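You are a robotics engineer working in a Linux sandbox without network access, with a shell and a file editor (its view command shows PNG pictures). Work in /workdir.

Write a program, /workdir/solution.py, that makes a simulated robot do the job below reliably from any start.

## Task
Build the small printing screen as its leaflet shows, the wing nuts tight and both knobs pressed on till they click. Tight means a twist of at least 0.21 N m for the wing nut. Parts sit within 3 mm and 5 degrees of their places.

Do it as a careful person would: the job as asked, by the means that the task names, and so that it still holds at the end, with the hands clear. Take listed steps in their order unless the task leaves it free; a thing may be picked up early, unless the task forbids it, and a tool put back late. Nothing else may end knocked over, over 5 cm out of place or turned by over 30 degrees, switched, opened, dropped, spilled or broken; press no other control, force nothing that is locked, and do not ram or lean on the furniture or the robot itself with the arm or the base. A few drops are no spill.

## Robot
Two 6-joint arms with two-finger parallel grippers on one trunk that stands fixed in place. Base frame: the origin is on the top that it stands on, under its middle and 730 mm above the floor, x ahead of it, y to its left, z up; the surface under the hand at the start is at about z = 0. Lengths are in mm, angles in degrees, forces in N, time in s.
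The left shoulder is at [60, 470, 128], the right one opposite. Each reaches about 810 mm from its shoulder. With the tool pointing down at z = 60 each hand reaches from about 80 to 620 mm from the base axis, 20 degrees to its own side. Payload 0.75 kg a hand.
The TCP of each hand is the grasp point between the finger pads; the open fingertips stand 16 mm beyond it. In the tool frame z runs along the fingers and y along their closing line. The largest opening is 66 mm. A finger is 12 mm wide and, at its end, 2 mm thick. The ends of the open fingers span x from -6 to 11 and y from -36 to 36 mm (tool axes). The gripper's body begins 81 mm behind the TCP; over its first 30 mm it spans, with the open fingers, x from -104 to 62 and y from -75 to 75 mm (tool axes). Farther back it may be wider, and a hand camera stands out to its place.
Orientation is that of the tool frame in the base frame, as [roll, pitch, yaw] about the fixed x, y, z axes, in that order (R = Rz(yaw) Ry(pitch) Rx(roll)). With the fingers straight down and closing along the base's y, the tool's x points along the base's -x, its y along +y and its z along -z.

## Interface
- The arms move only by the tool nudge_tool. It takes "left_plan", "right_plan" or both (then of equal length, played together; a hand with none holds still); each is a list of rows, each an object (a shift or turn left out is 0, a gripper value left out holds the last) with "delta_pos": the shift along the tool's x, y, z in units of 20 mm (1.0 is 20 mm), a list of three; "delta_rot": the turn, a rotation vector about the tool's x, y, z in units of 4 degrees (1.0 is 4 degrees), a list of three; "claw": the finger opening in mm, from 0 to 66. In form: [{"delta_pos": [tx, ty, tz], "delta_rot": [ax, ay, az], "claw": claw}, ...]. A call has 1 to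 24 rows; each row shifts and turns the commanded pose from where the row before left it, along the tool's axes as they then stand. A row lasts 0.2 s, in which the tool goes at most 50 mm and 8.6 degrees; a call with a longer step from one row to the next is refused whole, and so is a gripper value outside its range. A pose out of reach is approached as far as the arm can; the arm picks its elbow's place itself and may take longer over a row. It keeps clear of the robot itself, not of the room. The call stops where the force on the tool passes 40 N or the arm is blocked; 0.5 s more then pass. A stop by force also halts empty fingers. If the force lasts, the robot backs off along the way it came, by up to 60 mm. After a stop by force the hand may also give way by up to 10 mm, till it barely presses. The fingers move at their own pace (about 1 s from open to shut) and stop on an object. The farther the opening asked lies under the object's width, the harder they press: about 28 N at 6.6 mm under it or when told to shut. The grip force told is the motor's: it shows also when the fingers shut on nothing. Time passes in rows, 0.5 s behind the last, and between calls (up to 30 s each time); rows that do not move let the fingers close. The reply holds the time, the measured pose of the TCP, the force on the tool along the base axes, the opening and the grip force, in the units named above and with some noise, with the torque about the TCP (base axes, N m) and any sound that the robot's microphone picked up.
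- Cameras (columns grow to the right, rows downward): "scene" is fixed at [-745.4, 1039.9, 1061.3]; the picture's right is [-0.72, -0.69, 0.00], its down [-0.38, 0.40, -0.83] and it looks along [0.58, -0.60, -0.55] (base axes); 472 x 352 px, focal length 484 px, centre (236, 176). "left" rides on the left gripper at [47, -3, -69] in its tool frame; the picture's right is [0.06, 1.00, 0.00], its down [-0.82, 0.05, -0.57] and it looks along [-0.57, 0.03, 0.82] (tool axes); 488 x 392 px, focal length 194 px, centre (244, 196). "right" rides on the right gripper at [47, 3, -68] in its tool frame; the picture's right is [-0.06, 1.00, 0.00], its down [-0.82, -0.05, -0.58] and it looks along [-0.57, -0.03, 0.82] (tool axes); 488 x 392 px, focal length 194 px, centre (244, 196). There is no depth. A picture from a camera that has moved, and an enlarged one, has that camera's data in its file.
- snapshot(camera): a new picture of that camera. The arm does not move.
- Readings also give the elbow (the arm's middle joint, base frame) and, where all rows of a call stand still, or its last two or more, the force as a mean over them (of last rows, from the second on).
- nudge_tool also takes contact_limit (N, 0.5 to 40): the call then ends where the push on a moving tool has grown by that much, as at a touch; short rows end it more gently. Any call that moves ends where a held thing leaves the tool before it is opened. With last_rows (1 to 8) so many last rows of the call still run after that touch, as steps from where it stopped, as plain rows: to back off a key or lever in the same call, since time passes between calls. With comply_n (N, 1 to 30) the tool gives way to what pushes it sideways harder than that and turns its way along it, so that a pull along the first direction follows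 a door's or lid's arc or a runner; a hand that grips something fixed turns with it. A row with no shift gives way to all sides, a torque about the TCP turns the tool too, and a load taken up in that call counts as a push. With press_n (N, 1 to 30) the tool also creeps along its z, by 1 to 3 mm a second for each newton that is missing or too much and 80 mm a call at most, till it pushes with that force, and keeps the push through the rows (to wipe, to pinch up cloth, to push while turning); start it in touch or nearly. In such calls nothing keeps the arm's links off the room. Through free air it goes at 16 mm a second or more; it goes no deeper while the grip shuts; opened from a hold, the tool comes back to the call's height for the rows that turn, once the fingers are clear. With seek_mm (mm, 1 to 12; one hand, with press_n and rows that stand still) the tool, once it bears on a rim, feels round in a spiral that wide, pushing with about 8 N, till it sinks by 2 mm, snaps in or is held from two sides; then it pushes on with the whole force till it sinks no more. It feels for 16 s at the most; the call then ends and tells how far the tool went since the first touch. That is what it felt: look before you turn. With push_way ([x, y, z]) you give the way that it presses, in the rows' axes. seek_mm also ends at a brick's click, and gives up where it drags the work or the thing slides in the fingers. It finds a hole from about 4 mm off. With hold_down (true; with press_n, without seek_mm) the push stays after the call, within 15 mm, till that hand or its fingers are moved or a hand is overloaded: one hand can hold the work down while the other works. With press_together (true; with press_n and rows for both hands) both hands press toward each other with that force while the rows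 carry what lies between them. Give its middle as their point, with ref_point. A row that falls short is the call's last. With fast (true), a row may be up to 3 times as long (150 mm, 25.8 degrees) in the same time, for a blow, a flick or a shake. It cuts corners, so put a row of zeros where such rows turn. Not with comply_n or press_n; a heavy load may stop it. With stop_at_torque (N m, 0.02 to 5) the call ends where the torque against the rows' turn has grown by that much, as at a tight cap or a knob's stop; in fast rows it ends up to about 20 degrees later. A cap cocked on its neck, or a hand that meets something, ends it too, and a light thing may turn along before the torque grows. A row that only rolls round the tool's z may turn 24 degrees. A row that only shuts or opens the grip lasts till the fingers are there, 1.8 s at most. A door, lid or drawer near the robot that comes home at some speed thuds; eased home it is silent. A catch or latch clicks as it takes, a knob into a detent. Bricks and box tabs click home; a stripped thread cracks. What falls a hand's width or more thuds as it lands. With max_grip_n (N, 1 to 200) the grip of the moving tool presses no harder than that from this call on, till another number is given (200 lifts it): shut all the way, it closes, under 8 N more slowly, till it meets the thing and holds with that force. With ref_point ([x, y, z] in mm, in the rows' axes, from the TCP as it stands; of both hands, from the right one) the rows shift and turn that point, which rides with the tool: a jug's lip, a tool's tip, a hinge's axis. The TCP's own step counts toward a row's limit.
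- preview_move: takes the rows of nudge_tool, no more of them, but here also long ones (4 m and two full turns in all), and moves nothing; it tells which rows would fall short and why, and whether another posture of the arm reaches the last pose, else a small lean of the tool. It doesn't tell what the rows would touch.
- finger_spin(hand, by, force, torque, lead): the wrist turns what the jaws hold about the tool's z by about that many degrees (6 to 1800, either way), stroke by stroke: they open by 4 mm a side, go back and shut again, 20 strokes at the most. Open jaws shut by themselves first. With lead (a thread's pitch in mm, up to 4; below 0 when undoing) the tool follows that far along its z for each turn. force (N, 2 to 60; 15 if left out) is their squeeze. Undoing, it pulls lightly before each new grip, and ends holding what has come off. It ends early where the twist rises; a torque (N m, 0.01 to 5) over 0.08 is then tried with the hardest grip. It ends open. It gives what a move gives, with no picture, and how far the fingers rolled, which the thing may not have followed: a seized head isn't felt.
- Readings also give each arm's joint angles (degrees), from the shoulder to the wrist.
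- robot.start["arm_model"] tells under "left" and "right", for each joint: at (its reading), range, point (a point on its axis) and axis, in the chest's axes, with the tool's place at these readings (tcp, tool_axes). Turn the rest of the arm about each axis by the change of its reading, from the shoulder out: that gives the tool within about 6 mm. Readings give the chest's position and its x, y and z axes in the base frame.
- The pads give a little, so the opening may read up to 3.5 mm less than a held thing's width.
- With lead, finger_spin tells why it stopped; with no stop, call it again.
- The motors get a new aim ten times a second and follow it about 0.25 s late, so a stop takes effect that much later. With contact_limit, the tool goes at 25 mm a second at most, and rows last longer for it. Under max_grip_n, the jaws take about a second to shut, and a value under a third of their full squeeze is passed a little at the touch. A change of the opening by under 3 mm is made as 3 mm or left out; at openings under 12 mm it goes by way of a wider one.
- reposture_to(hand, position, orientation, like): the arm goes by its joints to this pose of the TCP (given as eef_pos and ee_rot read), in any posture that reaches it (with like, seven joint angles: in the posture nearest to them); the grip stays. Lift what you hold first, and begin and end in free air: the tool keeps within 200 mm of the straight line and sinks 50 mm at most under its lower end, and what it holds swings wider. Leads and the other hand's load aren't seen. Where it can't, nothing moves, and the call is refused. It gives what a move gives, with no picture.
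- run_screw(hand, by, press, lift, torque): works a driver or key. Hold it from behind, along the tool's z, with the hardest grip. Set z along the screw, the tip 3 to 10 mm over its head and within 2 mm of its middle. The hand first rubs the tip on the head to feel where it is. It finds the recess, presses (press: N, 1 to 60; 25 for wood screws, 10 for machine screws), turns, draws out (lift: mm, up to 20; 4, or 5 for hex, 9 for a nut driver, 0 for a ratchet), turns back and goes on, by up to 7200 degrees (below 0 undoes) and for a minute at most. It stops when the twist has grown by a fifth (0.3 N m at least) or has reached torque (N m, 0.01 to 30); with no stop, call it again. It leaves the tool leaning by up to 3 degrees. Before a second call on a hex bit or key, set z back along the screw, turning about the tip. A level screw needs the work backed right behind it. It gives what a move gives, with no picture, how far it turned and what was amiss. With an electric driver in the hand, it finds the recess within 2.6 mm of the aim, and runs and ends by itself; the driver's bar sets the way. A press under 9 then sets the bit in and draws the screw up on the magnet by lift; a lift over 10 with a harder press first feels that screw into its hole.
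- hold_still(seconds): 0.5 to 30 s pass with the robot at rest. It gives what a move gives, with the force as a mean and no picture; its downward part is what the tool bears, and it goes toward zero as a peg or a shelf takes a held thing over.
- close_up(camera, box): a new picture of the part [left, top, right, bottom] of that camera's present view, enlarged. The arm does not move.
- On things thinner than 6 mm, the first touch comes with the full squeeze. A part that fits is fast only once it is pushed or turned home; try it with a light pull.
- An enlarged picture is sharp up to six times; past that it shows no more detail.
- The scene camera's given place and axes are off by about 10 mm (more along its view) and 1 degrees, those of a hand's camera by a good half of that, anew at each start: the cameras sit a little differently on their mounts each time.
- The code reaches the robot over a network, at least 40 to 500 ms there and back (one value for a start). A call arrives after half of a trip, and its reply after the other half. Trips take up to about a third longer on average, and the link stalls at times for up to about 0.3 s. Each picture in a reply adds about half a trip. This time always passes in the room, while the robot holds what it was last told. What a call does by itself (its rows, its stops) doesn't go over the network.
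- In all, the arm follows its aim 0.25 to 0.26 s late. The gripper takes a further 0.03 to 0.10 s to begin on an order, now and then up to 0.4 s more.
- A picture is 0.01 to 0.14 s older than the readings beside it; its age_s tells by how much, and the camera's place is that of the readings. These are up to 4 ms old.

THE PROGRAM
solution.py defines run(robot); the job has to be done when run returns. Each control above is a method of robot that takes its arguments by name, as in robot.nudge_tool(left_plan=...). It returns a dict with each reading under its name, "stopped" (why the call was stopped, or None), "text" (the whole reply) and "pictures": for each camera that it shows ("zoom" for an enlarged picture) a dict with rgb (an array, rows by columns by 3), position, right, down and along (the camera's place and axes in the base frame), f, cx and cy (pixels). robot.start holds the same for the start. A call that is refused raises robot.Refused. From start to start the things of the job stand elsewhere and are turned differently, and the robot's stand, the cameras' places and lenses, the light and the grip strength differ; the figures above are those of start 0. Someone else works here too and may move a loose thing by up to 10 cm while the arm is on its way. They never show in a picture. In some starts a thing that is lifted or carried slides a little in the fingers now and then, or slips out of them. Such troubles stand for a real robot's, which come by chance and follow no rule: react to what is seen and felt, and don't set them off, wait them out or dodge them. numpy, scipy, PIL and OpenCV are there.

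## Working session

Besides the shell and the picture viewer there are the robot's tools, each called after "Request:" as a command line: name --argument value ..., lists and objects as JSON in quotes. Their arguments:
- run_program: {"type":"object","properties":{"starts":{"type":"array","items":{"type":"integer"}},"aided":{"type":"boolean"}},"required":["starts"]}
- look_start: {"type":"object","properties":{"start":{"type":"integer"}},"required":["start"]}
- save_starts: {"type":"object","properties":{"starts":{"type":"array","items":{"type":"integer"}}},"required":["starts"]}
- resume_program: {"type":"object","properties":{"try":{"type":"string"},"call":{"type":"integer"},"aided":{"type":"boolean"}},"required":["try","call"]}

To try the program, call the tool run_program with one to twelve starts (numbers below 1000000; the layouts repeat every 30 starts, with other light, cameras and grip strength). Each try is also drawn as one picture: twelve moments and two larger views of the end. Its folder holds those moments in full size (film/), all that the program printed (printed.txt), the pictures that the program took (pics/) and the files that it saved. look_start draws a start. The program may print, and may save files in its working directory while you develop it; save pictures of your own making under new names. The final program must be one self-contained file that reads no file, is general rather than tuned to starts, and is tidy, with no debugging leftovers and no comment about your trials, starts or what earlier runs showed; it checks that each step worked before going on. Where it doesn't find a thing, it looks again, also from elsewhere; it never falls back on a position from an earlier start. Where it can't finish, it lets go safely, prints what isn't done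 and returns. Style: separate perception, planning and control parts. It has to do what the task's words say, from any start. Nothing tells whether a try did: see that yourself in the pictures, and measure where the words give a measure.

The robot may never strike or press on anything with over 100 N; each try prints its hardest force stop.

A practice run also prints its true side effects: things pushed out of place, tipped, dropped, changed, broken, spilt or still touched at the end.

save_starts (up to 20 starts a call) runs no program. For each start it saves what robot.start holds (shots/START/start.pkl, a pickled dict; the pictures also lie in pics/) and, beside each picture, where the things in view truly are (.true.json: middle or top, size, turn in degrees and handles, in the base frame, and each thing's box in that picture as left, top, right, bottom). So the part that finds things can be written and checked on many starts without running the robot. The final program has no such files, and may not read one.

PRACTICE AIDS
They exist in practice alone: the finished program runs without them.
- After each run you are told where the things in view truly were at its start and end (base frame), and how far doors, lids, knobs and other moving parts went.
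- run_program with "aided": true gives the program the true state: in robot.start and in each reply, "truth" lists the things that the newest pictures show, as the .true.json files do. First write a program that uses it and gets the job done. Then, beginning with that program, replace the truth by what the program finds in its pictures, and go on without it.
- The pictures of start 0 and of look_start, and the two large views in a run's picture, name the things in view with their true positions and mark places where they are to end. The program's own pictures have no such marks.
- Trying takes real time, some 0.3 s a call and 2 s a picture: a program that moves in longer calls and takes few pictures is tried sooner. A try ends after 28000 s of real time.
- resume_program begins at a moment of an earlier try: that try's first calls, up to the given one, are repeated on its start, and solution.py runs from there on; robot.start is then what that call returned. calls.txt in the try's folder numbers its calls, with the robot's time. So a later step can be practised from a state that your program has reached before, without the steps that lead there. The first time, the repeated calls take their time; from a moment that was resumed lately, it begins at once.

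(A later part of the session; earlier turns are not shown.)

View /workdir/pics/m.png

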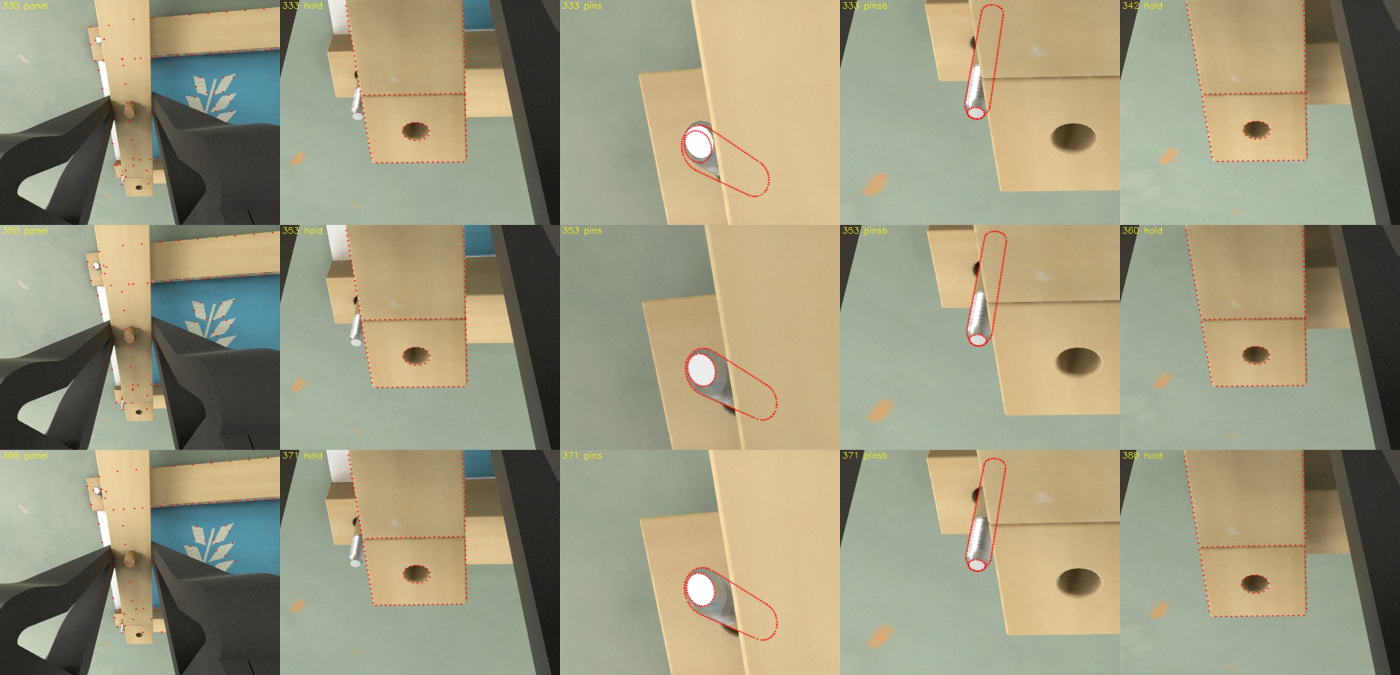

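```bash
cd /workdir && cat dev/st.py; python3 dev/st.py 053 | cut -c1-220; grep -n "class PinSearch" -A42 src/g_plan.py
```

```text
import sys,glob,re,collections as C
dips=C.defaultdict(list); sb=C.Counter(); n=0
for pre in sys.argv[1:]:
  for f in sorted(glob.glob(f'/workdir/runs/{pre}*/replies.txt')):
    kind=None; k=0; n+=1
    for l in open(f):
        if not l.startswith('#'): continue
        w=l.split()
        if w[1]=='transfer':
            if kind and k: dips[kind].append(k)
            kind=w[3]; k=0
        elif w[1]=='offset': k+=1
        elif w[1]=='SETBACK': sb[(kind,re.sub(r'\d+','',' '.join(w[2:]))[:60])]+=1
    if kind and k: dips[kind].append(k)
print(n,'runs')
for k,v in dips.items(): print(k,len(v),sorted(C.Counter(v).items()))
for k,v in sb.most_common(): print(v,k)
8 runs
long 16 [(1, 11), (2, 3), (4, 1), (5, 1)]
short 16 [(1, 12), (2, 3), (11, 1)]
washer 30 [(1, 22), (2, 1), (3, 5), (5, 2)]
wing 28 [(1, 23), (2, 5)]
knob 16 [(1, 10), (2, 3), (3, 2), (4, 1)]
6 ('short', 'no short bar is in sight and within reach')
5 ('wing', 'stopped in row  (right hand): the held thing left the tool; ')
3 ('wing', 'the fingers did not close on a wing nut')
2 ('knob', 'a knob does not sit right')
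2 ('wing', 'no wing nut is in sight and within reach')
2 ('short', 'the panel is not where it was')
2 ('washer', 'a washer is not where it was')
2 ('washer', 'the fingers did not close on a washer')
1 ('washer', 'the hand fell short of a pose')
1 ('wing', 'the panel is not where it was')
1 ('wing', 'a part slipped out of the fingers')
1 ('washer', 'stopped in row  (right hand): the held thing left the tool; ')
1 ('washer', 'a washer does not sit right')
1 ('wing', 'a wing nut is not where it was')
1 ('wing', 'a wing nut is not down on its washer')
1 ('short', 'a short bar does not sit right')
320:class PinSearch:
321-    """Chooses where to aim a part at its pins, from a cloud of guesses at how far off they were measured.
322-
323-    An offset is ahead, aside and, for a bar, how much farther aside its front end is.
324-    """
325-
326-    def __init__(self, kind):
327-        spread = (1.2, 0.6, 0.5) if kind in BARS else (0.8, 0.7, 0.0)
328-        self.guesses = np.random.default_rng(1).standard_t(4, (3000, 3)) * spread
329-        self.guesses[0] = 0
330-        self.weights = np.ones(len(self.guesses))
331-        self.ends, self.play = ((1, -1), 1.7) if kind in BARS else ((0,), 1.05 if kind is NUT else 1.5)
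332-
333-    def chances(self, offset):
334-        """For each guess and each pin, the chance that it finds its hole."""
335-        miss = self.guesses - offset
336-        distance = np.hypot(miss[:, :1], miss[:, 1:2] + miss[:, 2:] * self.ends)
337-        return 0.9 / (1 + np.exp(np.minimum((distance - self.play) / 0.25, 30)))
338-
339-    def best_offset(self):
340-        return max(self.guesses[:400], key=lambda offset: self.weights @ self.chances(offset).prod(1))
341-
342-    def learn(self, offset, went_in):
343-        """Takes in a failed try; `went_in` tells for each pin whether it surely found its hole."""
344-        chances = self.chances(offset)
345-        self.weights *= (1 - chances.prod(1)) * np.where(went_in, chances + 0.1, 1).prod(1)
346-
347-
348-def distinct(grips, part):
349-    """The best few grips; of those that differ only by the turn about a round part, the cheapest."""
350-    if part.kind in (WASHER, KNOB) and part.upright:
351-        grips = list({round(grip.held[0, 2], 1): (cost, grip) for cost, grip in grips[::-1]}.values())
352-    return sorted(grips, key=lambda pair: pair[0])[:24]
```

```bash
cd /workdir && cat src/h_arm.py
```

```text
# ======================================================================================
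# Control: one arm
# ======================================================================================


COMPLIANCE = np.array([0.126, 0.126, 0.115, 0.7, 0.43, 1.0])
RUN_UP = np.array([0.3, 0.6, 0.6, 0.6, 0.6, 0.6])


class Blocked(Exception):
    """A move could not be planned, or was stopped on its way."""


def read_pose(reply, side):
    R = Rotation.from_euler("xyz", reply[side + "_ee_rot"], degrees=True).as_matrix()
    return pose(R, reply[side + "_eef_pos"])


class Arm:
    """Moves a hand to true poses, making up for the joints' offsets and their friction."""

    def __init__(self, robot, side, room):
        self.robot, self.side, self.room = robot, side, room
        self.take(robot.start)
        self.calibration = Calibration(side, self.read, camera_pose(robot.start["pictures"][side]))
        self.command = self.read
        self.aim, self.lag, self.in_step = self.q, np.zeros(6), False
        self.sounds, self.pair = "", [self]
        first = robot.start["pictures"][side]
        self.lens = (first["f"], np.array([first["cx"], first["cy"]]), np.array(first["rgb"].shape[1::-1], float))

    def take(self, reply):
        side = self.side
        self.reply = {key: value for key, value in reply.items() if key != "pictures"}
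        self.read = read_pose(reply, side)
        self.gap, self.squeeze = reply[side + "_finger_gap"], reply[side + "_finger_force"]
        rough = np.array(reply[side + "_joint angles"])[[0, 1, 3, 4, 5, 6]] * JOINT_SIGN[side]
        weight = 1 / np.array([0.08, 0.08, 0.08, 0.04, 0.04, 0.04])
        J = jacobian(side, rough) * weight[:, None]
        miss = weight * pose_error(self.read, forward(side, rough))
        self.q = rough + np.linalg.solve(J.T @ J + np.eye(6) / 0.04 ** 2, J.T @ miss)

    @property
    def tool(self):
        return self.calibration.tool(self.q)

    def slack(self, q):
        """Middle and half width of the range of commands within which a joint stays at q."""
        load = gravity_load(self.side, q)
        middle = np.array([0, -0.2, 0, 0, 0, 0]) - load * COMPLIANCE + self.lag
        return middle, np.array([0.17, 0.23 + 0.081 * abs(load[1]), 0.42, 0.16, 0.22, 0.17])

    def joints(self, tool):
        q = self.calibration.joints(tool)
        if not within_limits(q, -3):
            raise Blocked("a pose is out of reach")
        return q

    def rows_to(self, aims):
        """Rows for a list of joint commands, split where a step is too long for one row."""
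        rows, command, last = [], self.command, self.aim
        for aim in aims:
            for parts in itertools.count(1):
                poses = [command] + [forward(self.side, q) for q in np.linspace(last, aim, parts + 1)[1:]]
                steps = [inverse(a) @ b for a, b in zip(poses, poses[1:])]
                turns = [vector_of(step[:3, :3]) for step in steps]
                if max(norm(step[:3, 3]) for step in steps) < 48 and max(map(norm, turns)) < 8.3:
                    break
                if parts > 60:
                    raise Blocked("the command is too far from the joints")
            rows += [({"delta_pos": (step[:3, 3] / 20).tolist(), "delta_rot": (turn / 4).tolist()}, end, q)
                     for step, turn, end, q in zip(steps, turns, poses[1:], np.linspace(last, aim, parts + 1)[1:])]
            command, last = poses[-1], aim
        return rows

    def play(self, rows, **options):
        """Plays rows; tells why they were stopped, if they were. A stop cancels the commands of both arms."""
        try:
            reply = self.robot.nudge_tool(**{self.side + "_plan": rows}, **options)
        except self.robot.Refused as refusal:
            raise Blocked(f"a move was refused ({refusal})") from refusal
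        self.sounds += str(reply.get("heard", ""))
        stopped = reply["stopped"] or ("out of reach" in reply["text"] and "the hand fell short of a pose")
        for arm in self.pair:
            arm.take(reply)
            if stopped:
                arm.aim = arm.q + arm.slack(arm.q)[0]
                arm.command, arm.in_step = forward(arm.side, arm.aim), False
        return stopped

    def send(self, aims, rest=0, claw=None, check=False, **options):
        """Plays joint commands; raises Blocked where the robot stops them."""
        rows = self.rows_to(aims)
        rows += [({}, *(rows[-1][1:] if rows else (self.command, self.aim)))] * rest
        if claw is not None:
            rows[0] = (dict(rows[0][0], claw=float(claw)), *rows[0][1:])
        for k in range(0, len(rows), 24):
            batch = rows[k:k + 24]
            plan = [row for row, _, _ in batch]
            if check and "would fall short" in self.robot.preview_move(**{self.side + "_plan": plan})["text"]:
                raise Blocked("a move would fall short")
            stopped = self.play(plan, **options)
            if stopped:
                raise Blocked(stopped)
            self.command, self.aim = batch[-1][1:]

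    def follow(self, path, rest=0, claw=None):
        """Goes through joint readings; each command leads its joint by the friction."""
        aims, last, lead = [], self.q, np.zeros(6)
        for q in path:
            middle, half = self.slack(q)
            lead = np.where(np.abs(q - last) > 0.02, np.sign(q - last), lead)
            last = np.where(np.abs(q - last) > 0.02, q, last)
            aims.append(q + middle + 0.85 * lead * half)
        self.send(aims, rest, claw, check=norm(path[-1] - self.q) > 8)

    def sync(self):
        """Makes the robot's command known, in free air: where it is, or after a stop a little higher."""
        swung = [forward(self.side, self.q - (0, a, -b, 0, 0, 0)) for a, b in ((2, 0), (6, 4), (12, 8))]
        for goal in [self.command] if self.in_step else [shift(z=15) @ self.read] + swung:
            turn = Rotation.from_matrix(goal[:3, :3]).as_euler("xyz", degrees=True)
            if within_limits(solve_joints(self.side, goal), -3):
                try:
                    self.take(self.robot.reposture_to(hand=self.side, position=goal[:3, 3].tolist(), orientation=turn.tolist(),
                                                      like=list(self.reply[self.side + "_joint angles"])))
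                except self.robot.Refused:
                    continue
                self.command, self.aim, self.lag, self.in_step = goal, solve_joints(self.side, goal), np.zeros(6), True
                return

    def line(self, goal, step=10.0, rest=0, claw=None):
        """A straight move that slows down toward its end."""
        start = self.tool
        miss = pose_error(goal, start)
        count = int(np.ceil(max(norm(miss[:3]) / step, norm(miss[3:]) / 5, 1)))
        self.follow([self.joints(blend(start, goal, t)) for t in eased(count)], rest, claw)

    def swing(self, goal, step=40.0, rest=0, claw=None, load=TIP):
        """A move round the shoulder, for long ways at a safe height."""
        path = self.room.route(self.side, self.q, self.joints(goal), load, step)
        if path is None:
            raise Blocked("no clear way to a pose")
        self.follow(path, rest, claw)

    def above(self, tool, rise):
        """The pose this much higher: straight above, or swung up by the shoulder where that is out of reach."""
        straight = shift(z=rise) @ tool
        if within_limits(self.calibration.joints(straight), 1):
            return straight
        return self.swung_up(tool, rise)

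    def swung_up(self, tool, rise):
        q = self.joints(tool)
        q[1] += rise / jacobian(self.side, q)[2, 1]
        return self.calibration.tool(q)

    def settle(self, goal, across, points=((0, 0, 0),), tries=14):
        """Runs up to a pose from above, learning the joints' lag, till these points of the tool are in line."""
        q, held_up = self.joints(goal), 0
        sinking = np.linalg.solve(jacobian(self.side, q), (0, 0, -6, 0, 0, 0))
        way, run_up = np.where(sinking < -0.15, -1, 1), np.clip(np.abs(sinking), RUN_UP, 1.3)
        for attempt in range(tries + 1):
            low = goal[2, 3] - self.tool[2, 3]
            miss = apply(goal, points) - apply(self.swung_up(self.tool, low), points)
            worst = max(np.linalg.norm(miss * (1, 1, 0.5), axis=1).max() / across, abs(low) / 2.5)
            if worst < 1 + attempt / 12 or attempt == tries:
                break
            held_up = (held_up + 1) * (attempt > 0 and low < -3.5)
            if held_up > 1:
                raise Blocked("the hand rests on something")
            middle, half = self.slack(q)
            self.send([q + middle + way * (half - (2 * half + run_up) * t) for t in (1, 1, 0.5, 0)], rest=1)
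            self.lag = np.clip(self.lag + (q - self.q) * max(0.8 / (attempt + 1) ** 0.8, 0.25), -0.9, 0.9)
        note('settled', attempt, worst, self.lag)

    def come_down(self, goal, across, clear=0.0, beyond=0.0):
        """Lowers the tool to a goal or a little beyond; from the height `clear` on it keeps to a straight line."""
        if clear > 7:
            self.settle(self.above(goal, clear), 1.8, tries=3)
            self.line(self.swung_up(goal, 4))
        self.settle(self.swung_up(goal, 4), across, tries=6)
        self.dip(self.tool[2, 3] - goal[2, 3] + beyond)

    def dip(self, depth, force=0.0):
        """Lowers the tool by the shoulder alone, which keeps it on its line, and presses with this force."""
        goal = self.q.copy()
        goal[1] += depth / -jacobian(self.side, self.q)[2, 1]
        middle, half = self.slack(goal)
        self.send([goal + middle + (0, half[1], 0, 0, 0, 0) + self.give(goal, force)], rest=1)

    def give(self, q, force):
        """How far the commands must lead the joints for the tool to press down with this force."""
        return -COMPLIANCE * np.degrees(jacobian(self.side, q)[2]) * force / 1000

    def roll(self, angle, step=23.0, **options):
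        """Turns the tool about its own axis; tells whether it was stopped on the way."""
        count = int(np.ceil(abs(angle) / step))
        stopped = self.play([{"delta_rot": [0, 0, angle / count / 4]}] * count, **options)
        if not stopped:
            self.aim = self.aim + (0, 0, 0, 0, 0, angle)
            self.command = self.command @ pose(rot_z(angle))
        return stopped

    def relax(self):
        """Takes the push off all joints."""
        self.send([self.q + self.slack(self.q)[0]])

        self.play([{"claw": float(opening)}, {}])
        return self.gap

    @property
    def push(self):
        """The force (N) with which the tool presses down."""
        return self.reply[self.side + "_contact_force"][2]

    @property
    def torque(self):
        """The torque (N m) about the upright axis that resists a clockwise turn."""
        return self.reply[self.side + "_moment"][2]

    def picture_of(self, data, blockers=()):
        q = self.calibration.joints_of_picture(data)
        tool = self.calibration.tool(q)
        picture = Picture(data, tool @ self.calibration.mount(), finger_blockers(tool, self.gap) + list(blockers))
        picture.side, picture.q, picture.tool = self.side, q, tool
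        return picture

    def look(self):
        return self.picture_of(self.robot.snapshot(camera=self.side)["pictures"][self.side])

    def enlarged(self, points, camera):
        """The data of a close-up that holds these points, as seen from this camera pose."""
        focus, centre, size = self.lens
        Y = apply(inverse(camera), points)
        uv = np.clip(focus * Y[:, :2] / np.maximum(Y[:, 2:], 1) + centre, 0, size)
        half = size / 2 * np.clip(((uv.max(0) - uv.min(0) + 6) / size).max(), 1 / 6, 1)
        middle = np.clip((uv.max(0) + uv.min(0)) / 2, half, size - half)
        box = np.r_[middle - half, middle + half].tolist()
        return self.robot.close_up(camera=self.side, box=box)["pictures"]["zoom"]

    def look_closely(self, points):
        return self.picture_of(self.enlarged(points, self.tool @ self.calibration.mount()))
```

```bash
cd /workdir && cat > dev/st4.py <<'E'
import sys,glob,re
import numpy as np
rows=[]
for pre in sys.argv[1:]:
  for f in sorted(glob.glob(f'/workdir/runs/{pre}*/replies.txt')):
    kind=None; last=None
    L=[l for l in open(f) if l.startswith('#')]
    for i,l in enumerate(L):
        w=l.split()
        if w[1]=='transfer': kind=w[3]
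        if w[1]=='on' and kind in('long','short'):
            v=[float(x) for x in re.findall(r'-?\d+\.?\d*',l)]
            nxt=[m for m in L[i+1:i+5] if ' ends ' in m]
            entered=max(v[:2])<-1.5
            e=[float(x) for x in re.findall(r'-?\d+\.?\d*',nxt[0])] if nxt and entered else None
            rows.append((kind,v[0],v[1],e and e[:3],f.split('/')[-2]))
for kind in('long','short'):
    R=[r for r in rows if r[0]==kind]
    print(kind,len(R))
    print(' shallow entered',[(r[1],r[2],r[3],r[4]) for r in R if -3.2<max(r[1],r[2])<-1.5])
    print(' not',sorted([(r[1],r[2]) for r in R if max(r[1],r[2])>=-1.5],key=lambda p:sum(p)))
    print(' neg ends',[(r[3],r[4]) for r in R if r[3] and min(r[3][1:])<-2.6])
E
python3 dev/st4.py 04 05
```

```text
long 136
 shallow entered [(-3.5, -2.9, [0.98, 0.3, 0.7], '044_start0'), (-3.1, -4.3, [0.96, 0.8, 1.2], '044_start1'), (-2.2, -4.0, [0.98, 2.7, 1.4], '044_start2'), (-3.3, -2.6, None, '045_start0'), (-4.6, -2.1, None, '045_start5'), (-3.0, -5.6, [0.91, 2.1, 0.2], '047_start0'), (-2.3, -7.7, [0.93, -0.5, -0.0], '047_start17'), (-2.7, -7.3, [0.98, -0.4, -0.0], '047_start25'), (-2.1, -3.5, [0.99, 0.2, 1.4], '047_start7'), (-2.6, -6.4, [0.97, 0.2, 0.7], '047_start8'), (-3.1, -6.1, [0.97, 0.5, 1.1], '051_start25'), (-2.4, -5.0, [0.96, 0.7, -0.5], '052_start3'), (-2.8, -2.2, [0.94, -0.3, -0.6], '052_start4'), (-3.3, -2.4, [0.94, -0.5, -0.9], '053_start12'), (-5.8, -3.0, [0.97, -0.8, -1.0], '053_start2')]
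 not [(-14.8, 1.0), (5.2, -17.9), (1.1, -12.1), (-0.8, -8.7), (-8.2, 1.1), (-0.0, -7.1), (0.5, -7.4), (-7.0, 1.4), (-1.4, -1.3), (-2.5, 0.3), (-0.7, -1.5), (-2.1, 0.0), (-1.5, -0.6), (-2.4, 0.5), (-2.4, 0.5), (-2.5, 0.8), (-2.2, 0.6), (-0.5, -1.1), (-1.3, -0.3), (-2.0, 0.5), (-1.2, -0.3), (-2.3, 0.8), (-2.3, 0.8), (-2.1, 0.7), (-2.1, 0.7), (-2.5, 1.2), (-1.6, 0.3), (-0.3, -1.0), (-0.2, -1.1), (-1.5, 0.5), (-1.6, 0.9), (-0.7, 0.0), (-0.0, -0.7), (-0.2, 0.2), (-1.2, 1.2), (0.5, -0.5), (-0.3, 0.5), (0.8, 0.7), (0.8, 0.7), (0.8, 0.8), (0.5, 1.1), (0.9, 0.8), (0.5, 1.3), (0.6, 1.5), (1.0, 1.2), (0.8, 1.4), (1.1, 1.1), (1.0, 1.3), (1.0, 1.3), (1.2, 1.1), (2.0, 3.0)]
 neg ends []
short 155
 shallow entered [(-2.4, -3.6, [0.91, -0.2, 0.1], '044_start1'), (-2.1, -2.8, [0.88, 0.9, 16.2], '047_start1'), (-3.2, -1.9, [0.87, -0.4, -1.1], '047_start7'), (-2.7, -4.4, [0.89, 0.8, 17.7], '052_start7'), (-1.9, -1.8, [0.74, 8.5, 15.7], '053_start12'), (-1.8, -2.2, [0.94, 0.4, -0.2], '053_start13'), (-3.1, -3.1, [0.2, 3.8, 7.1], '053_start14'), (-6.1, -3.1, [0.87, 2.0, 13.0], '053_start9'), (-2.0, -3.5, [0.64, -6.2, -3.5], '053_start9')]
 not [(2.3, -10.2), (1.7, -6.9), (-7.3, 2.6), (-6.8, 2.3), (-4.5, 0.1), (3.2, -7.5), (-5.6, 1.3), (-2.0, -0.6), (-2.1, -0.2), (-0.9, -1.4), (-1.3, -0.9), (-1.9, -0.3), (-1.0, -0.9), (-0.9, -0.9), (-2.6, 0.9), (-0.1, -1.5), (-0.2, -1.4), (-0.2, -1.3), (-0.7, -0.8), (-0.9, -0.5), (-0.6, -0.8), (-0.5, -0.8), (-0.6, -0.7), (-0.5, -0.7), (0.1, -1.2), (-0.3, -0.7), (0.1, -1.1), (-0.4, -0.6), (-0.1, -0.8), (0.1, -1.0), (-0.6, -0.3), (-0.3, -0.6), (0.1, -0.9), (-0.3, -0.5), (-0.3, -0.4), (-0.3, -0.4), (-0.9, 0.3), (-0.1, -0.5), (0.0, -0.5), (-0.3, -0.2), (-0.0, -0.4), (-0.5, 0.2), (-0.1, -0.1), (-0.2, -0.0), (-0.4, 0.2), (0.1, -0.3), (-0.4, 0.3), (0.0, -0.1), (0.1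, -0.2), (0.2, -0.3), (0.5, -0.6), (0.2, 0.0), (0.0, 0.2), (1.6, -1.3), (-0.6, 0.9), (-0.6, 0.9), (1.5, -1.0), (-1.0, 1.5), (-1.5, 2.1), (-0.5, 1.1), (1.2, -0.5), (0.3, 0.4), (-1.4, 2.3), (-1.4, 2.4), (2.3, -1.1), (0.5, 0.7), (1.3, -0.1), (0.6, 0.7), (1.3, 0.2), (1.6, -0.0), (0.8, 1.0), (2.4, -0.5), (1.2, 1.1), (1.3, 1.0), (1.5, 1.1), (1.5, 1.3), (2.6, 1.4), (5.6, 8.4)]
 neg ends [([0.64, -6.2, -3.5], '053_start9')]
```

```bash
cd /workdir && cp -r src /tmp/src_bak9 && cat dev/sv.py dev/rp.py dev/ed.py && grep -n "def best_fit" -B2 -A16 src/c_edges.py
```

```text
from rp import *
import subprocess
S=sol
def surveys(run):
    return [int(l.split()[0]) for l in subprocess.run(['/workdir/dev/n.sh',run,'0','99999','40'],capture_output=True,text=True).stdout.split('\n') if ' survey ' in l]
def survey_pics(run,n):
    """pictures of the survey that ended at call n; job state before it"""
    C=calls(run); cks=sorted(int(c.split('ck_')[1][:4]) for c in glob.glob(folder(run)+'/ck_*.bin'))
    job=job_at(run,n+1 if n<cks[0] else n-1)
    ns=[m for m in C if C[m][0]=='snapshot' and n-110<m<=n+1]
    out=[]
    for side in ('right','left'):
        mine=[]
        while ns and C[ns[-1]][1]['camera']==side and len(mine)<15:
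            P=pic(run,ns.pop(),job)
            if abs(P.tool[2,3]-220)>12: break
            mine.append(P)
        out+=mine
    return job,out
def show(table,scene=None,marks=()):
    g=table.light; im=np.dstack([g+table.blue-.13,g,g+table.red-.13]); im=np.clip(np.exp(im)*130,0,255).astype(np.uint8); im[~table.seen]=0
    im=cv2.resize(im,None,fx=2,fy=2,interpolation=cv2.INTER_LINEAR)
    px=lambda p:(int(p[1]+900),int(p[0]+40))
    if scene:
        for part in scene.parts:
            foot,hx,hy,_=part.blocks()[0]; c=S.apply(foot,S.flat(S.rectangle(hx,hy),0))
            cv2.polylines(im,[np.array([px(p) for p in c])],True,(0,0,255) if part.seat is None else (255,0,255),1)
    for p in marks: cv2.circle(im,px(p),14,(0,255,255),1)
    return im[::-1,::-1][60:760,150:1620].copy()
if __name__=='__main__':
    import sys
    run=sys.argv[1]; n=surveys(run)[int(sys.argv[2])]; job,pics=survey_pics(run,n); print(n,len(pics))
    S.note=lambda *a:print(*a)
    if int(sys.argv[2])==0: job.scene.parts=[]
    S.survey_table(job.scene,job.room,pics); print([f'{p.kind.name}{p.middle.round()}' for p in job.scene.loose()])
    cv2.imwrite('/workdir/pics/m.png',show(S.TableMap(pics,S.cells_of_parts([p for p in job.scene.mounted() if p.kind in S.BARS],0),S.cells_under(job.scene.panel,58,66)),job.scene))
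from dv import *
import sol, functools, os
exec(open('/workdir/dev/wrap.py').read().split('def checkpoint')[0]+'''
def restored(data): return _build(_pk.loads(_zl.decompress(data)))''',sol.__dict__)
def folder(run): return sorted(glob.glob(f'/workdir/runs/{run}*'))[0]
@functools.lru_cache(None)
def calls(run):
    L=pickle.load(open(folder(run)+'/calls.pkl','rb')); out={}; n=None
    refused=[int(l.split()[0]) for l in open(folder(run)+'/replies.txt') if 'REFUSED' in l[:40]]
    first=[l.split() for l in open(folder(run)+'/replies.txt') if l[0].isdigit()][0]
    n=int(first[0])-1-[k for k,c in enumerate(L) if c[0] not in('snapshot','close_up','preview_move')][0]
    for c in L:
        n+=1
        while n in refused: n+=1
        out[n]=c
    return out
def job_at(run,n):
    cks=sorted(glob.glob(folder(run)+'/ck_*.bin')); ok=[c for c in cks if int(c.split('ck_')[1][:4])<=n]
    return sol.restored(open((ok or cks[:1])[-1],'rb').read())
def pic(run,n,job=None):
    job=job or job_at(run,n); C=calls(run); name,kw,_=C[n]; side=kw['camera']; arm=job.hands[side].arm
    k=max(m for m in C if m<n and side+'_finger_gap' in C[m][2]); arm.take(C[k][2])
    fs=sorted((f for f in glob.glob(folder(run)+'/pics/*.png') if not os.path.basename(f).startswith('000_')),key=lambda f:int(os.path.basename(f).split('_')[0]))
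    ns=[m for m in C if C[m][0] in('snapshot','close_up')]; f=fs[ns.index(n)-len(ns)]
    return arm.picture_of(load(f))
def kept(run,n,name): return pickle.load(open(folder(run)+f'/k_{n:04d}_{name}.pkl','rb'))
def kept_list(run,name): return sorted(int(f.split('/k_')[1][:4]) for f in glob.glob(folder(run)+f'/k_*_{name}.pkl'))
import re,sys
def sub(path,old,new,count=1):
    p='/workdir/src/'+path; s=open(p).read()
    assert s.count(old)>=1,(path,old[:60]); assert count==0 or s.count(old)==count,(path,old[:60],s.count(old))
    open(p,'w').write(s.replace(old,new))
def method(path,name,new):
    """replace a def (with decorator) by new text ('' deletes)"""
    p='/workdir/src/'+path; s=open(p).read()
    m=list(re.finditer(r'^( *)(@\w+.*\n *)?def '+name+r'\(',s,re.M)); assert len(m)==1,(name,len(m)); m=m[0]
    ind=len(m.group(1)); e=re.compile(r'\n\n+(?= {0,%d}[^ \n])'%ind).search(s,m.end())
    end=e.start()+1 if e else len(s)
    if new: s=s[:m.start()]+new.strip('\n')+'\n'+s[end:]
    else: s=s[:m.start()]+s[e.end():] if e and (ind==0 or s[e.end()]==' ') else s[:m.start()].rstrip('\n')+'\n'+s[end:]
    open(p,'w').write(s)
144-
145-
146:def best_fit(pictures, model, starts, spread, search, blockers=()):
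147-    """Tries all starts roughly and goes on with the few best."""
148-    def merit(fit):
149-        return fit.quality * min(1.0, fit.count / 60)
150-    rough = [(fit_model(pictures, model, T, spread, search[:-2], T, blockers), T) for T in starts]
151-    rough = sorted(rough, key=lambda tried: -merit(tried[0]))[:3]
152-    return max((fit_model(pictures, model, fit.pose, spread, search[-3:], T, blockers) for fit, T in rough), key=merit)
153-
154-
155-def camera_pose(data):
156-    U, _, V = np.linalg.svd(np.c_[data["right"], data["down"], data["along"]])
157-    return pose(U @ V, data["position"])
```

```bash
cd /workdir && sed -n 1,319p src/g_plan.py
```

```text
# ======================================================================================
# Planning: which arm brings which part where
# ======================================================================================

SPOTS = np.array(list(itertools.product(range(170, 540, 20), range(-470, 480, 20))), float)
DETOUR_COST = 12
STATIONS = list(itertools.product(range(290, 380, 10), range(-80, 81, 20), range(0, 360, 10)))


def other(side):
    return "left" if side == "right" else "right"


def turns_of(kind):
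    """The turns about the upright axis that leave a part as good as it was."""
    return [pose(rot_z(yaw)) for yaw in range(0, 360, 180 if kind in BARS else 30)]


def with_up(up):
    """An orientation in which this direction of a part points upward."""
    axis = np.cross(up, UP)
    return rot_of(np.degrees(np.arccos(np.clip(up[2], -1, 1))) * (unit(axis) if norm(axis) > 1e-6 else np.eye(3)[0]))


def settled_poses(part, turn_over):
    """(cost, pose when let go, pose at rest) for setting a part down as it lay, or a quarter turn nearer upright."""
    kind, now = part.kind, part.pose[2, :3]
    if part.upright or not turn_over:
        T = kind.resting(with_up(UP if part.upright else now))
        return [(0.0, T, T)]
    poses = []
    for target in [UP] if now[2] > -0.3 else [np.array([0.0, way, 0.0]) for way in (1, -1)]:
        toward = unit(np.cross(target, now))
        for tilt in np.linspace(0, kind.topple if target is UP else 35, 4) if abs(now[2] + 0.5) > 0.2 else [0]:
            poses.append((0.7 * tilt, kind.resting(with_up(rot_of(tilt * toward) @ target)), kind.resting(with_up(target))))
    return poses


class Transfer:
    """One arm takes a part with a grip and lets it go at a goal: a seat, or a spot where it comes to rest."""

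    def __init__(self, side, part, grip, cost, goal, seat=None, at_rest=None):
        self.side, self.part, self.grip, self.cost = side, part, grip, cost
        self.goal, self.seat, self.at_rest = goal, seat, at_rest


def cheapest(options):
    return min((option for option in options if option), key=lambda option: option.cost, default=None)


class Planner:
    def __init__(self, scene, room):
        self.scene, self.room = scene, room
        self.failed_poses, self.failed_seats, self.used_spots, self.spin_cache = [], [], [], {}

    def effort(self, side, tool, opening, blocks):
        """The cost of bringing the open fingers to a pose."""
        cost = strain(self.room, side, tool)
        return cost if cost == np.inf else cost + crowding(self.room, tool, opening, blocks)

    def usable_grips(self, side, part, rough=False):
        """The square or the rough grips that this arm can take, with their costs, the cheapest first."""
        scene, usable = self.scene, []
        floor = min(scene.floor_under(part.middle, [part]), part.kind.model.lowest(part.pose) + 4)
        blocks = [block for block in scene.blocks([part]) if block[3] > floor + 1]
        for grip in rough_grips(part, floor) if rough else grips_of(part, floor, scene.rest):
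            tool = grip.tool_for(part.pose)
            failures = sum(norm(pose_error(tool, failed)) < 9 for failed in self.failed_poses)
            usable.append((grip.cost + 15 * failures + self.effort(side, tool, grip.opening, blocks), grip))
        return sorted((pair for pair in usable if pair[0] < np.inf), key=lambda pair: pair[0])

    def can_spin(self, side, p):
        """Whether this arm can turn its upright hand all round over a point."""
        key = (side, round(p[0] / 4), round(p[1] / 4))
        if key not in self.spin_cache:
            self.spin_cache[key] = all(
                self.room.reachable(side, tool_pose((4 * key[1], 4 * key[2], z), bearing(side, p) + turn), 4)
                for z in (43, 90) for turn in (0, -75, 75, -150, 150))
        return self.spin_cache[key]

    def seat_effort(self, side, kind, grip, goal, blocks):
        tool = grip.tool_for(goal)
        if grip.only_to_shift or kind is NUT and not self.can_spin(side, goal[:3, 3]):
            return np.inf
        q = solve_joints(side, tool)
        room_to_turn = 0.2 * abs(q[5] + 125) if kind is NUT and q is not None else 0
        return self.effort(side, shift(z=4) @ tool, grip.opening, blocks) + room_to_turn

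    def to_seat(self, side, part, grips):
        """The cheapest way for this arm to bring a part straight to an open seat, or None."""
        scene, kind, best = self.scene, part.kind, None
        blocks = [block for block in scene.blocks([part]) if block[3] > kind.seats[0][2, 3] + 1]
        for (grip_cost, grip), seat, turn in itertools.product(grips, scene.open_seats(kind), turns_of(kind)):
            if best and grip_cost >= best.cost:
                break
            goal = scene.seat_pose(kind, seat) @ turn
            cost = grip_cost + self.seat_effort(side, kind, grip, goal, blocks) + 12 * self.failed_seats.count((side, kind, seat))
            if cost < (best.cost if best else np.inf):
                best = Transfer(side, part, grip, cost, goal, seat)
        return best

    def mounting_grips(self, side, kind, panel, seats):
        """The grips of an upright part with which this arm can reach one of these seats, the cheapest first."""
        grips, known = [], {}
        for grip in grips_of(Part(kind, np.eye(4)), 0.0):
            key = round(grip.held[0, 2], 2)
            if kind not in (WASHER, KNOB) or key not in known:
                known[key] = min((self.seat_effort(side, kind, grip, panel @ kind.seats[seat] @ turn, [])
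                                  for seat in seats for turn in turns_of(kind)), default=np.inf)
            grips.append((grip.cost + known[key], grip))
        return sorted((pair for pair in grips if pair[0] < np.inf), key=lambda pair: pair[0])

    def free_places(self, part, spots, reserved):
        """For each spot with room for the part: its place on the floor there, and the yaws that fit."""
        scene = self.scene
        taken = np.zeros(GRID.shape[:2], bool) if reserved is None else reserved.copy()
        for foot, half_x, half_y, _ in scene.blocks([part]):
            taken |= cells_under(foot, half_x, half_y)
        space = np.minimum(scene.elbow_room, distances(taken))
        on_panel = cells_under(*panel_block(scene.panel)[:3])
        inside, outside = distances(~on_panel), distances(on_panel)
        half = part.kind.size[0] / 2 - 12 if part.kind in BARS else 0.0
        for spot in spots:
            floor = PANEL_TOP * on_panel[cells_of(spot)]
            yaws = []
            for yaw in range(0, 360, 15 if part.kind in BARS else 30):
                axis = spot + np.linspace(-half, half, 13)[:, None] * rot_z(yaw)[:2, 0]
                level = inside[cells_of(axis[4:9])].min() > 20 if floor else outside[cells_of(axis)].min() > 24
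                if level and space[cells_of(axis)].min() > (24 if part.kind in BARS else 36):
                    yaws.append(yaw)
            if yaws:
                yield spot, floor, yaws

    def to_spot(self, side, part, grips, spots, turn_over=False, onward=None, reserved=None, enough=6):
        """The cheapest way to set a part down at one of the first few spots that will do, or None.

        `onward` tells the cost of going on from a pose at rest.
        """
        blocks, poses = self.scene.blocks([part]), settled_poses(part, turn_over)
        grips, best = distinct(grips, part), None
        for spot, floor, yaws in itertools.islice(self.free_places(part, spots, reserved), 80 if grips else 0):
            before = best
            repeats = sum(norm(spot - used) < 25 for used in self.used_spots)
            for yaw, (pose_cost, let_go, at_rest) in itertools.product(yaws, poses):
                place, pose_cost = flat_pose(*spot, yaw, floor), pose_cost + 3 * max(repeats - 1, 0) ** 2
                for grip_cost, grip in grips:
                    limit = (best.cost if best else np.inf) - pose_cost - grip_cost
                    if limit <= 0:
                        break
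                    cost = self.effort(side, grip.tool_for(place @ let_go), grip.opening, blocks)
                    if cost < limit:
                        cost += onward(place @ at_rest) if onward else 0
                        if cost < limit:
                            best = Transfer(side, part, grip, pose_cost + grip_cost + cost, place @ let_go, None, place @ at_rest)
                        break
            enough -= bool(before or best)
            if enough <= 0:
                break
        return best

    def handy_spots(self, side, part, near=0.15):
        """Spots well within this arm's reach, the easiest and nearest first."""
        sweet = from_shoulder(side, 32, 370, 0)[:2, 3]
        cost = np.linalg.norm(SPOTS - sweet, axis=1) + near * np.linalg.norm(SPOTS - part.middle[:2], axis=1)
        return SPOTS[np.argsort(cost)]

    def shared_spots(self, giver):
        """Spots that both arms may reach, the easiest first; the one who takes over needs the straighter hand."""
        radii = [np.linalg.norm(SPOTS - SHOULDER[side][:2], axis=1) for side in (giver, other(giver))]
        cost = np.maximum(radii[0] - 20, radii[1]) + 2 * np.maximum(250 - SPOTS[:, 0], 0)
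        return SPOTS[np.argsort(cost)][np.sort(cost) < 680]

    def onward_to_seat(self, side, part):
        """A function that tells what it costs this arm to mount a part like this one from a pose."""
        scene, kind = self.scene, part.kind
        seats = scene.open_seats(kind)
        grips, blocks = self.mounting_grips(side, kind, scene.panel, seats), scene.blocks([part])
        failures = min(self.failed_seats.count((side, kind, seat)) for seat in seats)

        def onward(T):
            costs = (cost + self.effort(side, grip.tool_for(T), grip.opening, blocks) for cost, grip in grips)
            return 12 * failures + min(itertools.islice((cost for cost in costs if cost < np.inf), 4), default=np.inf)
        return onward if grips else None

    def turning_over(self, side, part, grips):
        """The way to stand a part up, else to lay it where it can be stood up."""
        def onward(T):
            laid = Part(part.kind, T)
            self.scene.parts.remove(part)
            way = self.to_spot(side, laid, self.usable_grips(side, laid), [laid.middle[:2]], True)
            self.scene.parts.append(part)
            return 60 + way.cost if way else np.inf
        spots = self.handy_spots(side, part)
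        return (self.to_spot(side, part, grips, spots, True)
                or self.to_spot(side, part, grips, spots, False, onward, enough=1))

    def next_transfer(self, kind):
        """The next move that brings a loose part of this kind nearer to an open seat, or None.

        A part is set down on its way where it must be turned over, or where another grip or arm does much better.
        """
        options = [(side, part, self.usable_grips(side, part))
                   for part in self.scene.loose(kind) if part.seen_closely for side in SHOULDER]
        options = sorted((option for option in options if option[2]), key=lambda option: option[2][0][0])
        upright = [option for option in options if option[1].upright]
        best = cheapest(self.to_seat(*option) for option in upright)
        worth = (best.cost if best else np.inf) - DETOUR_COST * (1 + len(self.used_spots))
        for same_arm, (side, part, grips) in itertools.product((True, False), upright):
            onward = self.onward_to_seat(side if same_arm else other(side), part) if grips[0][0] + 4 < worth else None
            spots = self.handy_spots(side, part) if same_arm else self.shared_spots(side)
            detour = onward and self.to_spot(side, part, grips, spots, False, onward)
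            if detour and detour.cost < worth:
                return detour
        for side, part, grips in options:
            if not best and not part.upright:
                best = self.turning_over(side, part, grips)
        for side, part, grips in upright:
            if not best and (grips[0][0] > 25 or grips[0][1].only_to_shift):
                best = self.to_spot(side, part, grips, self.handy_spots(side, part))
        for part in self.scene.loose(kind):
            best = best or self.fetching(part)
        return best

    def fetching(self, part, reserved=None):
        """The way to bring a small part to a handy spot in a rough grip, or None."""
        if part.kind in BARS or not part.seen_closely:
            return None
        return cheapest(self.to_spot(side, part, self.usable_grips(side, part, True), self.handy_spots(side, part),
                                     reserved=reserved) for side in SHOULDER)

    def clearing(self, part, reserved):
        """The way to put a part down outside the reserved cells, or None."""
        ways = []
        for side in SHOULDER:
            grips, spots = self.usable_grips(side, part), self.handy_spots(side, part)
            ways.append(self.to_spot(side, part, grips, spots, True, reserved=reserved)
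                        or self.to_spot(side, part, grips, spots, reserved=reserved))
        return cheapest(ways) or self.fetching(part, reserved)

    def in_the_way(self, kind):
        """The loose parts that lie on the open seats of this kind."""
        blocks = [Part(kind, self.scene.seat_pose(kind, seat)).blocks()[0] for seat in self.scene.open_seats(kind)]
        return [part for part in self.scene.loose() if gap_to_blocks(part.outline(), blocks) < -1]

    def mounting(self, part):
        """The way to bring this part straight to a seat, or None."""
        if not (part.seen_closely and part.upright):
            return None
        return cheapest(self.to_seat(side, part, self.usable_grips(side, part)) for side in SHOULDER)

    def steadying_pose(self, side, panel, stud_place, blocks=()):
        """Where this arm's shut fingers can press on the frame, well clear of a hand that turns on that stud."""
        points = [(x, y) for x in (-75, -25, 25, 75) for y in (86, -86)] + [(x, y) for x in (116, -116) for y in (43, -43)]
        options = []
        for p, turn, lean in itertools.product(apply(panel, flat(points, FRAME_TOP)), (0, 35, -35), (12, 28)):
            tool = pinch(p, bearing(side, p) + turn, lean, FRAME_TOP)
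            body = apply(tool, np.vstack([Room.HAND, (0, 0, -HAND)]))
            apart = np.linalg.norm(body[:, :2] - stud_place[:2], axis=1).min()
            own_side = (body[-1, 1] - stud_place[1]) * np.sign(SHOULDER[side][1])
            if apart > 155 and own_side > 130 and norm(p[:2] - stud_place[:2]) > 150:
                cost = self.effort(side, shift(z=8) @ tool, 0, blocks) + 0.2 * max(230 - apart, 0) + 0.2 * lean
                options.append((cost, tool))
        cost, tool = min(options, key=lambda option: option[0], default=(np.inf, None))
        return tool if cost < np.inf else None

    def pressing_pose(self, knob):
        """The arm and the pose that can best press a knob down with the shut fingertips."""
        top, options = apply(knob.pose, (0, 0, KNOB.size[2])), []
        for side, turn, lean in itertools.product(SHOULDER, (0, 45, -45), (0, 12, -12, 25)):
            tool = pinch(top, bearing(side, top) + turn, lean, top[2])
            options.append((strain(self.room, side, tool) + abs(lean), side, tool))
        return min(options, key=lambda option: option[0])[1:]

    def turning_arm(self, panel, seat, spare=0.0):
        """The arm that can turn a nut on this seat while the other one holds the frame, or None."""
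        p = (panel @ NUT.seats[seat])[:3, 3]
        for side in sorted(SHOULDER, key=lambda side: radius_of(side, p)):
            if all(self.can_spin(side, p[:2] + spare * step) for step in rectangle(0.7, 0.7)):
                if spare or self.steadying_pose(other(side), panel, p) is not None:
                    return side
        return None

    def workable(self, panel, kinds):
        """Whether all that is left to do for these kinds can be done with the panel at this pose."""
        scene = self.scene
        if NUT in kinds and not all(self.turning_arm(panel, seat) for seat in scene.unfinished_seats(NUT)):
            return False
        return all(any(self.mounting_grips(side, kind, panel, [seat]) for side in SHOULDER)
                   for kind in kinds if kind is not NUT for seat in scene.unfinished_seats(kind))

    def panel_shift(self):
        """The way to pull the panel by a bar to a workable place: the pull, the parts in the way, the cells swept."""
        scene, options = self.scene, []
        outlines = [(part, part.outline()) for part in scene.loose()]
        edge = flat([(x, y) for x in np.linspace(-130, 130, 9) for y in np.linspace(-100, 100, 7)], 0)
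        for x, y, yaw in STATIONS:
            goal = flat_pose(x, y, yaw)
            turn = abs(wrap(yaw - yaw_of(scene.panel)))
            if turn <= 90 and all(self.turning_arm(goal, seat, 14) for seat in scene.unfinished_seats(NUT)):
                way = [blend(scene.panel, goal, t) for t in np.linspace(0.1, 1, 10)]
                if min(scene.elbow_room[cells_of(apply(T, edge))].min() for T in way[2:]) > 6:
                    blocks = [panel_block(T) for T in way]
                    hit = [part for part, outline in outlines if gap_to_blocks(outline, blocks) < 5]
                    cost = 60 * len(hit) + 0.2 * norm(goal[:2, 3] - scene.panel[:2, 3]) + 0.3 * turn + 0.2 * abs(y)
                    options.append((cost, way, hit))
        handles = [(cost, side, bar, grip) for side in SHOULDER for bar in scene.mounted() if bar.kind in BARS
                   for cost, grip in self.usable_grips(side, bar) if not grip.only_to_shift]
        handles.sort(key=lambda handle: handle[0])
        for _, way, hit in sorted(options, key=lambda option: option[0])[:40]:
            moves = [T @ inverse(scene.panel) for T in way]
            pulls = (Transfer(side, bar, grip, cost, way[-1]) for cost, side, bar, grip in handles
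                     if all(strain(self.room, side, move @ grip.tool_for(bar.pose)) < np.inf for move in moves[::-3]))
            pull = next(pulls, None)
            if pull and self.workable(way[-1], LEAFLET_ORDER):
                swept = np.any([cells_under(T, 130, 100) for T in [scene.panel] + way], axis=0)
                return pull, hit, swept
        return None
```

```bash
cd /workdir && cat > /tmp/e1.py <<'E'
import sys; sys.path.insert(0,'/workdir/dev')
from ed import *
method('e_stock.py','bar_from_strip','''
def bar_from_strip(pictures, T, length, on_frame):
    """The bar that a wooden strip on the map is, or None; where none fits flat, one may lie on something."""
    pictures = sorted(pictures, key=lambda p: norm(p.camera[:3, 3] - T[:3, 3]) + 1e3 * ~p.shows(T[None, :3, 3], 20)[0])[:3]
    fits = []
    for left, right in ((12, 12), (22, 22), (30, 30), (25, 5), (5, 25)) if on_frame else ((0, 0), (20, 0), (0, 20), (20, 20)):
        for kind in BARS:
            spare, propped = kind.size[0] - length, bool(left or right)
            if -45 < spare < 130:
                play = max(abs(spare) / (4 if on_frame else 2), 8)
                slope = pose(rot_y(np.degrees(left - right) / (kind.size[0] - 40)), (0, 0, (left + right) / 2))
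                starts = [T @ shift(way * play, aside) @ slope @ stance for way in (-1, 0, 1) for stance in kind.stances
                          for aside in ((0,) if propped and not on_frame else (0, -7, 7))]
                spread = (3, 3, 4, 8, 8, 5) if propped else (0.5, 0.5, 4, 8, 8, 1)
                fit = best_fit(pictures, kind.model, starts, spread, (7, 5, 3, 2, 1.5))
                doubt = 0.04 * (tilt_of(fit.pose) > 20) + 0.05 * propped + 0.002 * abs(spare) * (not on_frame)
                fits.append((fit.quality - doubt, kind, fit.pose))
        if max((fit[0] for fit in fits), default=1) > (0.7 if on_frame else 0.55):
            break
    quality, kind, T = max(fits, key=lambda fit: fit[0], default=(0, None, None))
    note('strip', length, [round(float(f[0]), 2) for f in fits], quality, kind and kind.name, *([T[:3, 3], tilt_of(T)] if kind else []))
    return Part(kind, T) if quality > 0.33 else None
''')
sub('e_stock.py','''    strips = table.strips(grown(bulky, 6) | grown(board, 4) | cells_of_parts(frame, 10))
    bars = [bar for bar in (bar_from_strip(pictures, T, length) for T, length in strips) if bar]
''','''    bars = loose_bars(pictures, table, grown(bulky, 6) | grown(board, 4), frame)
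''')
sub('e_stock.py','''def survey_table(''','''def loose_bars(pictures, table, known, frame):
    """The bars on the table; where some are missing, also those that lie up on the frame."""
    known = known | cells_of_parts(frame, 10)
    bars = list(filter(None, (bar_from_strip(pictures, *strip, False) for strip in table.strips(known))))
    if len(frame) + len(bars) < 4:
        nothing = np.zeros_like(known)
        strips = TableMap(pictures, nothing, nothing, FRAME_TOP + 12).strips(known | cells_of_parts(bars, 14))
        bars += filter(None, (bar_from_strip(pictures, *strip, True) for strip in strips))
    return bars


def survey_table(''')
sub('e_stock.py','''    loose_bars = cells_of_parts([part for part in scene.loose() if part.kind in BARS], 12)
    return tops & ~loose_bars, cells_under(scene.panel, 94, 64) & ~loose_bars''','''    covered = cells_of_parts([part for part in scene.loose() if part.kind in BARS], 12)
    return tops & ~covered, cells_under(scene.panel, 94, 64) & ~covered''')
sub('e_map.py','def __init__(self, pictures, frame, printed):','def __init__(self, pictures, frame, printed, level=7.0):')
sub('e_map.py','[FRAME_TOP + 3, PANEL_TOP], 7.0)','[FRAME_TOP + 3, PANEL_TOP], level)')
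E
python3 /tmp/e1.py && python3 dev/build.py lib && cd dev && for k in 1 2 3 4; do ( time python3 sv.py 053_start9 $k ) 2>&1 | grep -E "strip|real|Error|line" | cut -c1-250; done
```

```text
strip 122.0 [0.53, 0.53, 0.35, 0.53, 0.4] 0.5336078275276381 short bar [342.6   49.    25.46] 76.69961770361874
real	0m12.501s
strip 122.0 [0.69, 0.69, 0.32, 0.47, 0.43] 0.6893363525622156 short bar [342.84  48.01  25.55] 79.91080768576255
real	0m11.457s
strip 124.0 [0.66, 0.66, 0.34, 0.66, 0.66] 0.6579266198562957 short bar [342.79  48.02  25.68] 80.41194258299008
real	0m11.820s
strip 122.0 [0.53, 0.53, 0.34, 0.53, 0.41] 0.5304375479590488 short bar [342.44  48.85  25.26] 76.917412874681
real	0m12.374s
```

```bash
cd /workdir && cat > /tmp/e2.py <<'E'
import sys; sys.path.insert(0,'/workdir/dev')
from ed import *
method('i_skills.py','pins_entered','''
    def depths_on_pins(self, goal):
        """How far the held part has sunk below each pin's tip; a bar that has barely begun to is pressed on."""
        kind = self.part.kind
        self.look_at_hold()
        depths = kind.drop - self.heights_over(goal)
        note('on pins', -depths, tilt_of(self.arm.tool @ self.held))
        if kind in BARS and 1.2 < depths.max() < 5 and depths.min() < 3.5:
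            self.arm.dip(4, 3)
            self.look_at_hold()
            note('pressed on', self.heights_over(goal) - kind.drop, self.arm.push)
        return kind.drop - self.heights_over(goal)
''')
sub('i_skills.py','''        entered = self.pins_entered(goal)
        if part.kind in BARS and entered.all():
            return entered & self.seat_bar(goal)
        if part.kind in BARS:
            heights = self.heights_over(goal) - part.kind.drop
            return (heights < -3.5) & (heights < heights.max() - 3)
''','''        depths = self.depths_on_pins(goal)
        entered = (depths > (2 if part.kind in BARS else 1.5)) & (tilt_of(self.arm.tool @ self.held) < 10)
        if part.kind in BARS:
            return entered & self.seat_bar(goal) if entered.all() else (depths > 2) & (depths > depths.min() + 2.5)
''')
E
python3 /tmp/e2.py && python3 dev/build.py runs/053_start9/ck_0613_shortbar.bin dev/t_resume.py dev/few.py dev/wrap.py; cat dev/t_resume.py; dev/o.sh 053_start14; dev/o.sh 053_start13
```

```text
resume 053_start9 call 613
def run(robot):
    job=restored(); job.build(); job.finish()
; 152 l long.....; 252 l long.; 296 r short.; 331 r short.; 374 shift; 410 l washer.; 439 l washer.; 469 l washer; 501 r washer.; 535 l washer; 565 r washer; 585 !! stopped in row 6 (right hand): the held thing left th; 665 r washer; 694 r washer...; 755 !! a washer does not sit right; 833 r washer; 837 !! a washer is not where it was; 918 r washer; 950 r washer...; 1034 r wing; 1039 !! a wing nut is not where it was; 1122 r wing; 1148 r wing.; 1306 r wing; 1333 r wing; 1348 !! stopped in row 21 (right hand): the held thing left ; 1429 r wing; 1458 r wing.; 1613 r wing; 1642 r wing; 1658 !! stopped in row 16 (right hand): the held thing left ; 1740 r wing; 1775 l wing.; 1934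 !! a wing nut is not down on its washer; 2061 r wing; 2086 r wing; 2117 l wing.; 2289 r knob.; 2323 r knob; 2357 l knob.
; 152 l long..; 203 l long....; 322 r short..; 376 r short; 397 !! the panel is not where it was; 488 r short; 508 !! the panel is not where it was; 595 r short; 628 l short.; 668 shift; 703 l washer.; 730 l washer.; 759 l washer.; 794 l washer; 828 r washer.....; 943 r wing; 969 r wing..; 1142 !! the panel is not where it was; 1219 r wing; 1247 r wing.; 1405 r wing; 1432 r wing; 1447 !! a part slipped out of the fingers; 1529 r wing; 1555 r wing.; 1703 l wing; 1730 l wing; 1757 l wing.; 1922 r knob.; 1963 !! a knob does not sit right; 2043 l knob; 2071 l knob..; 2129 r knob..
```

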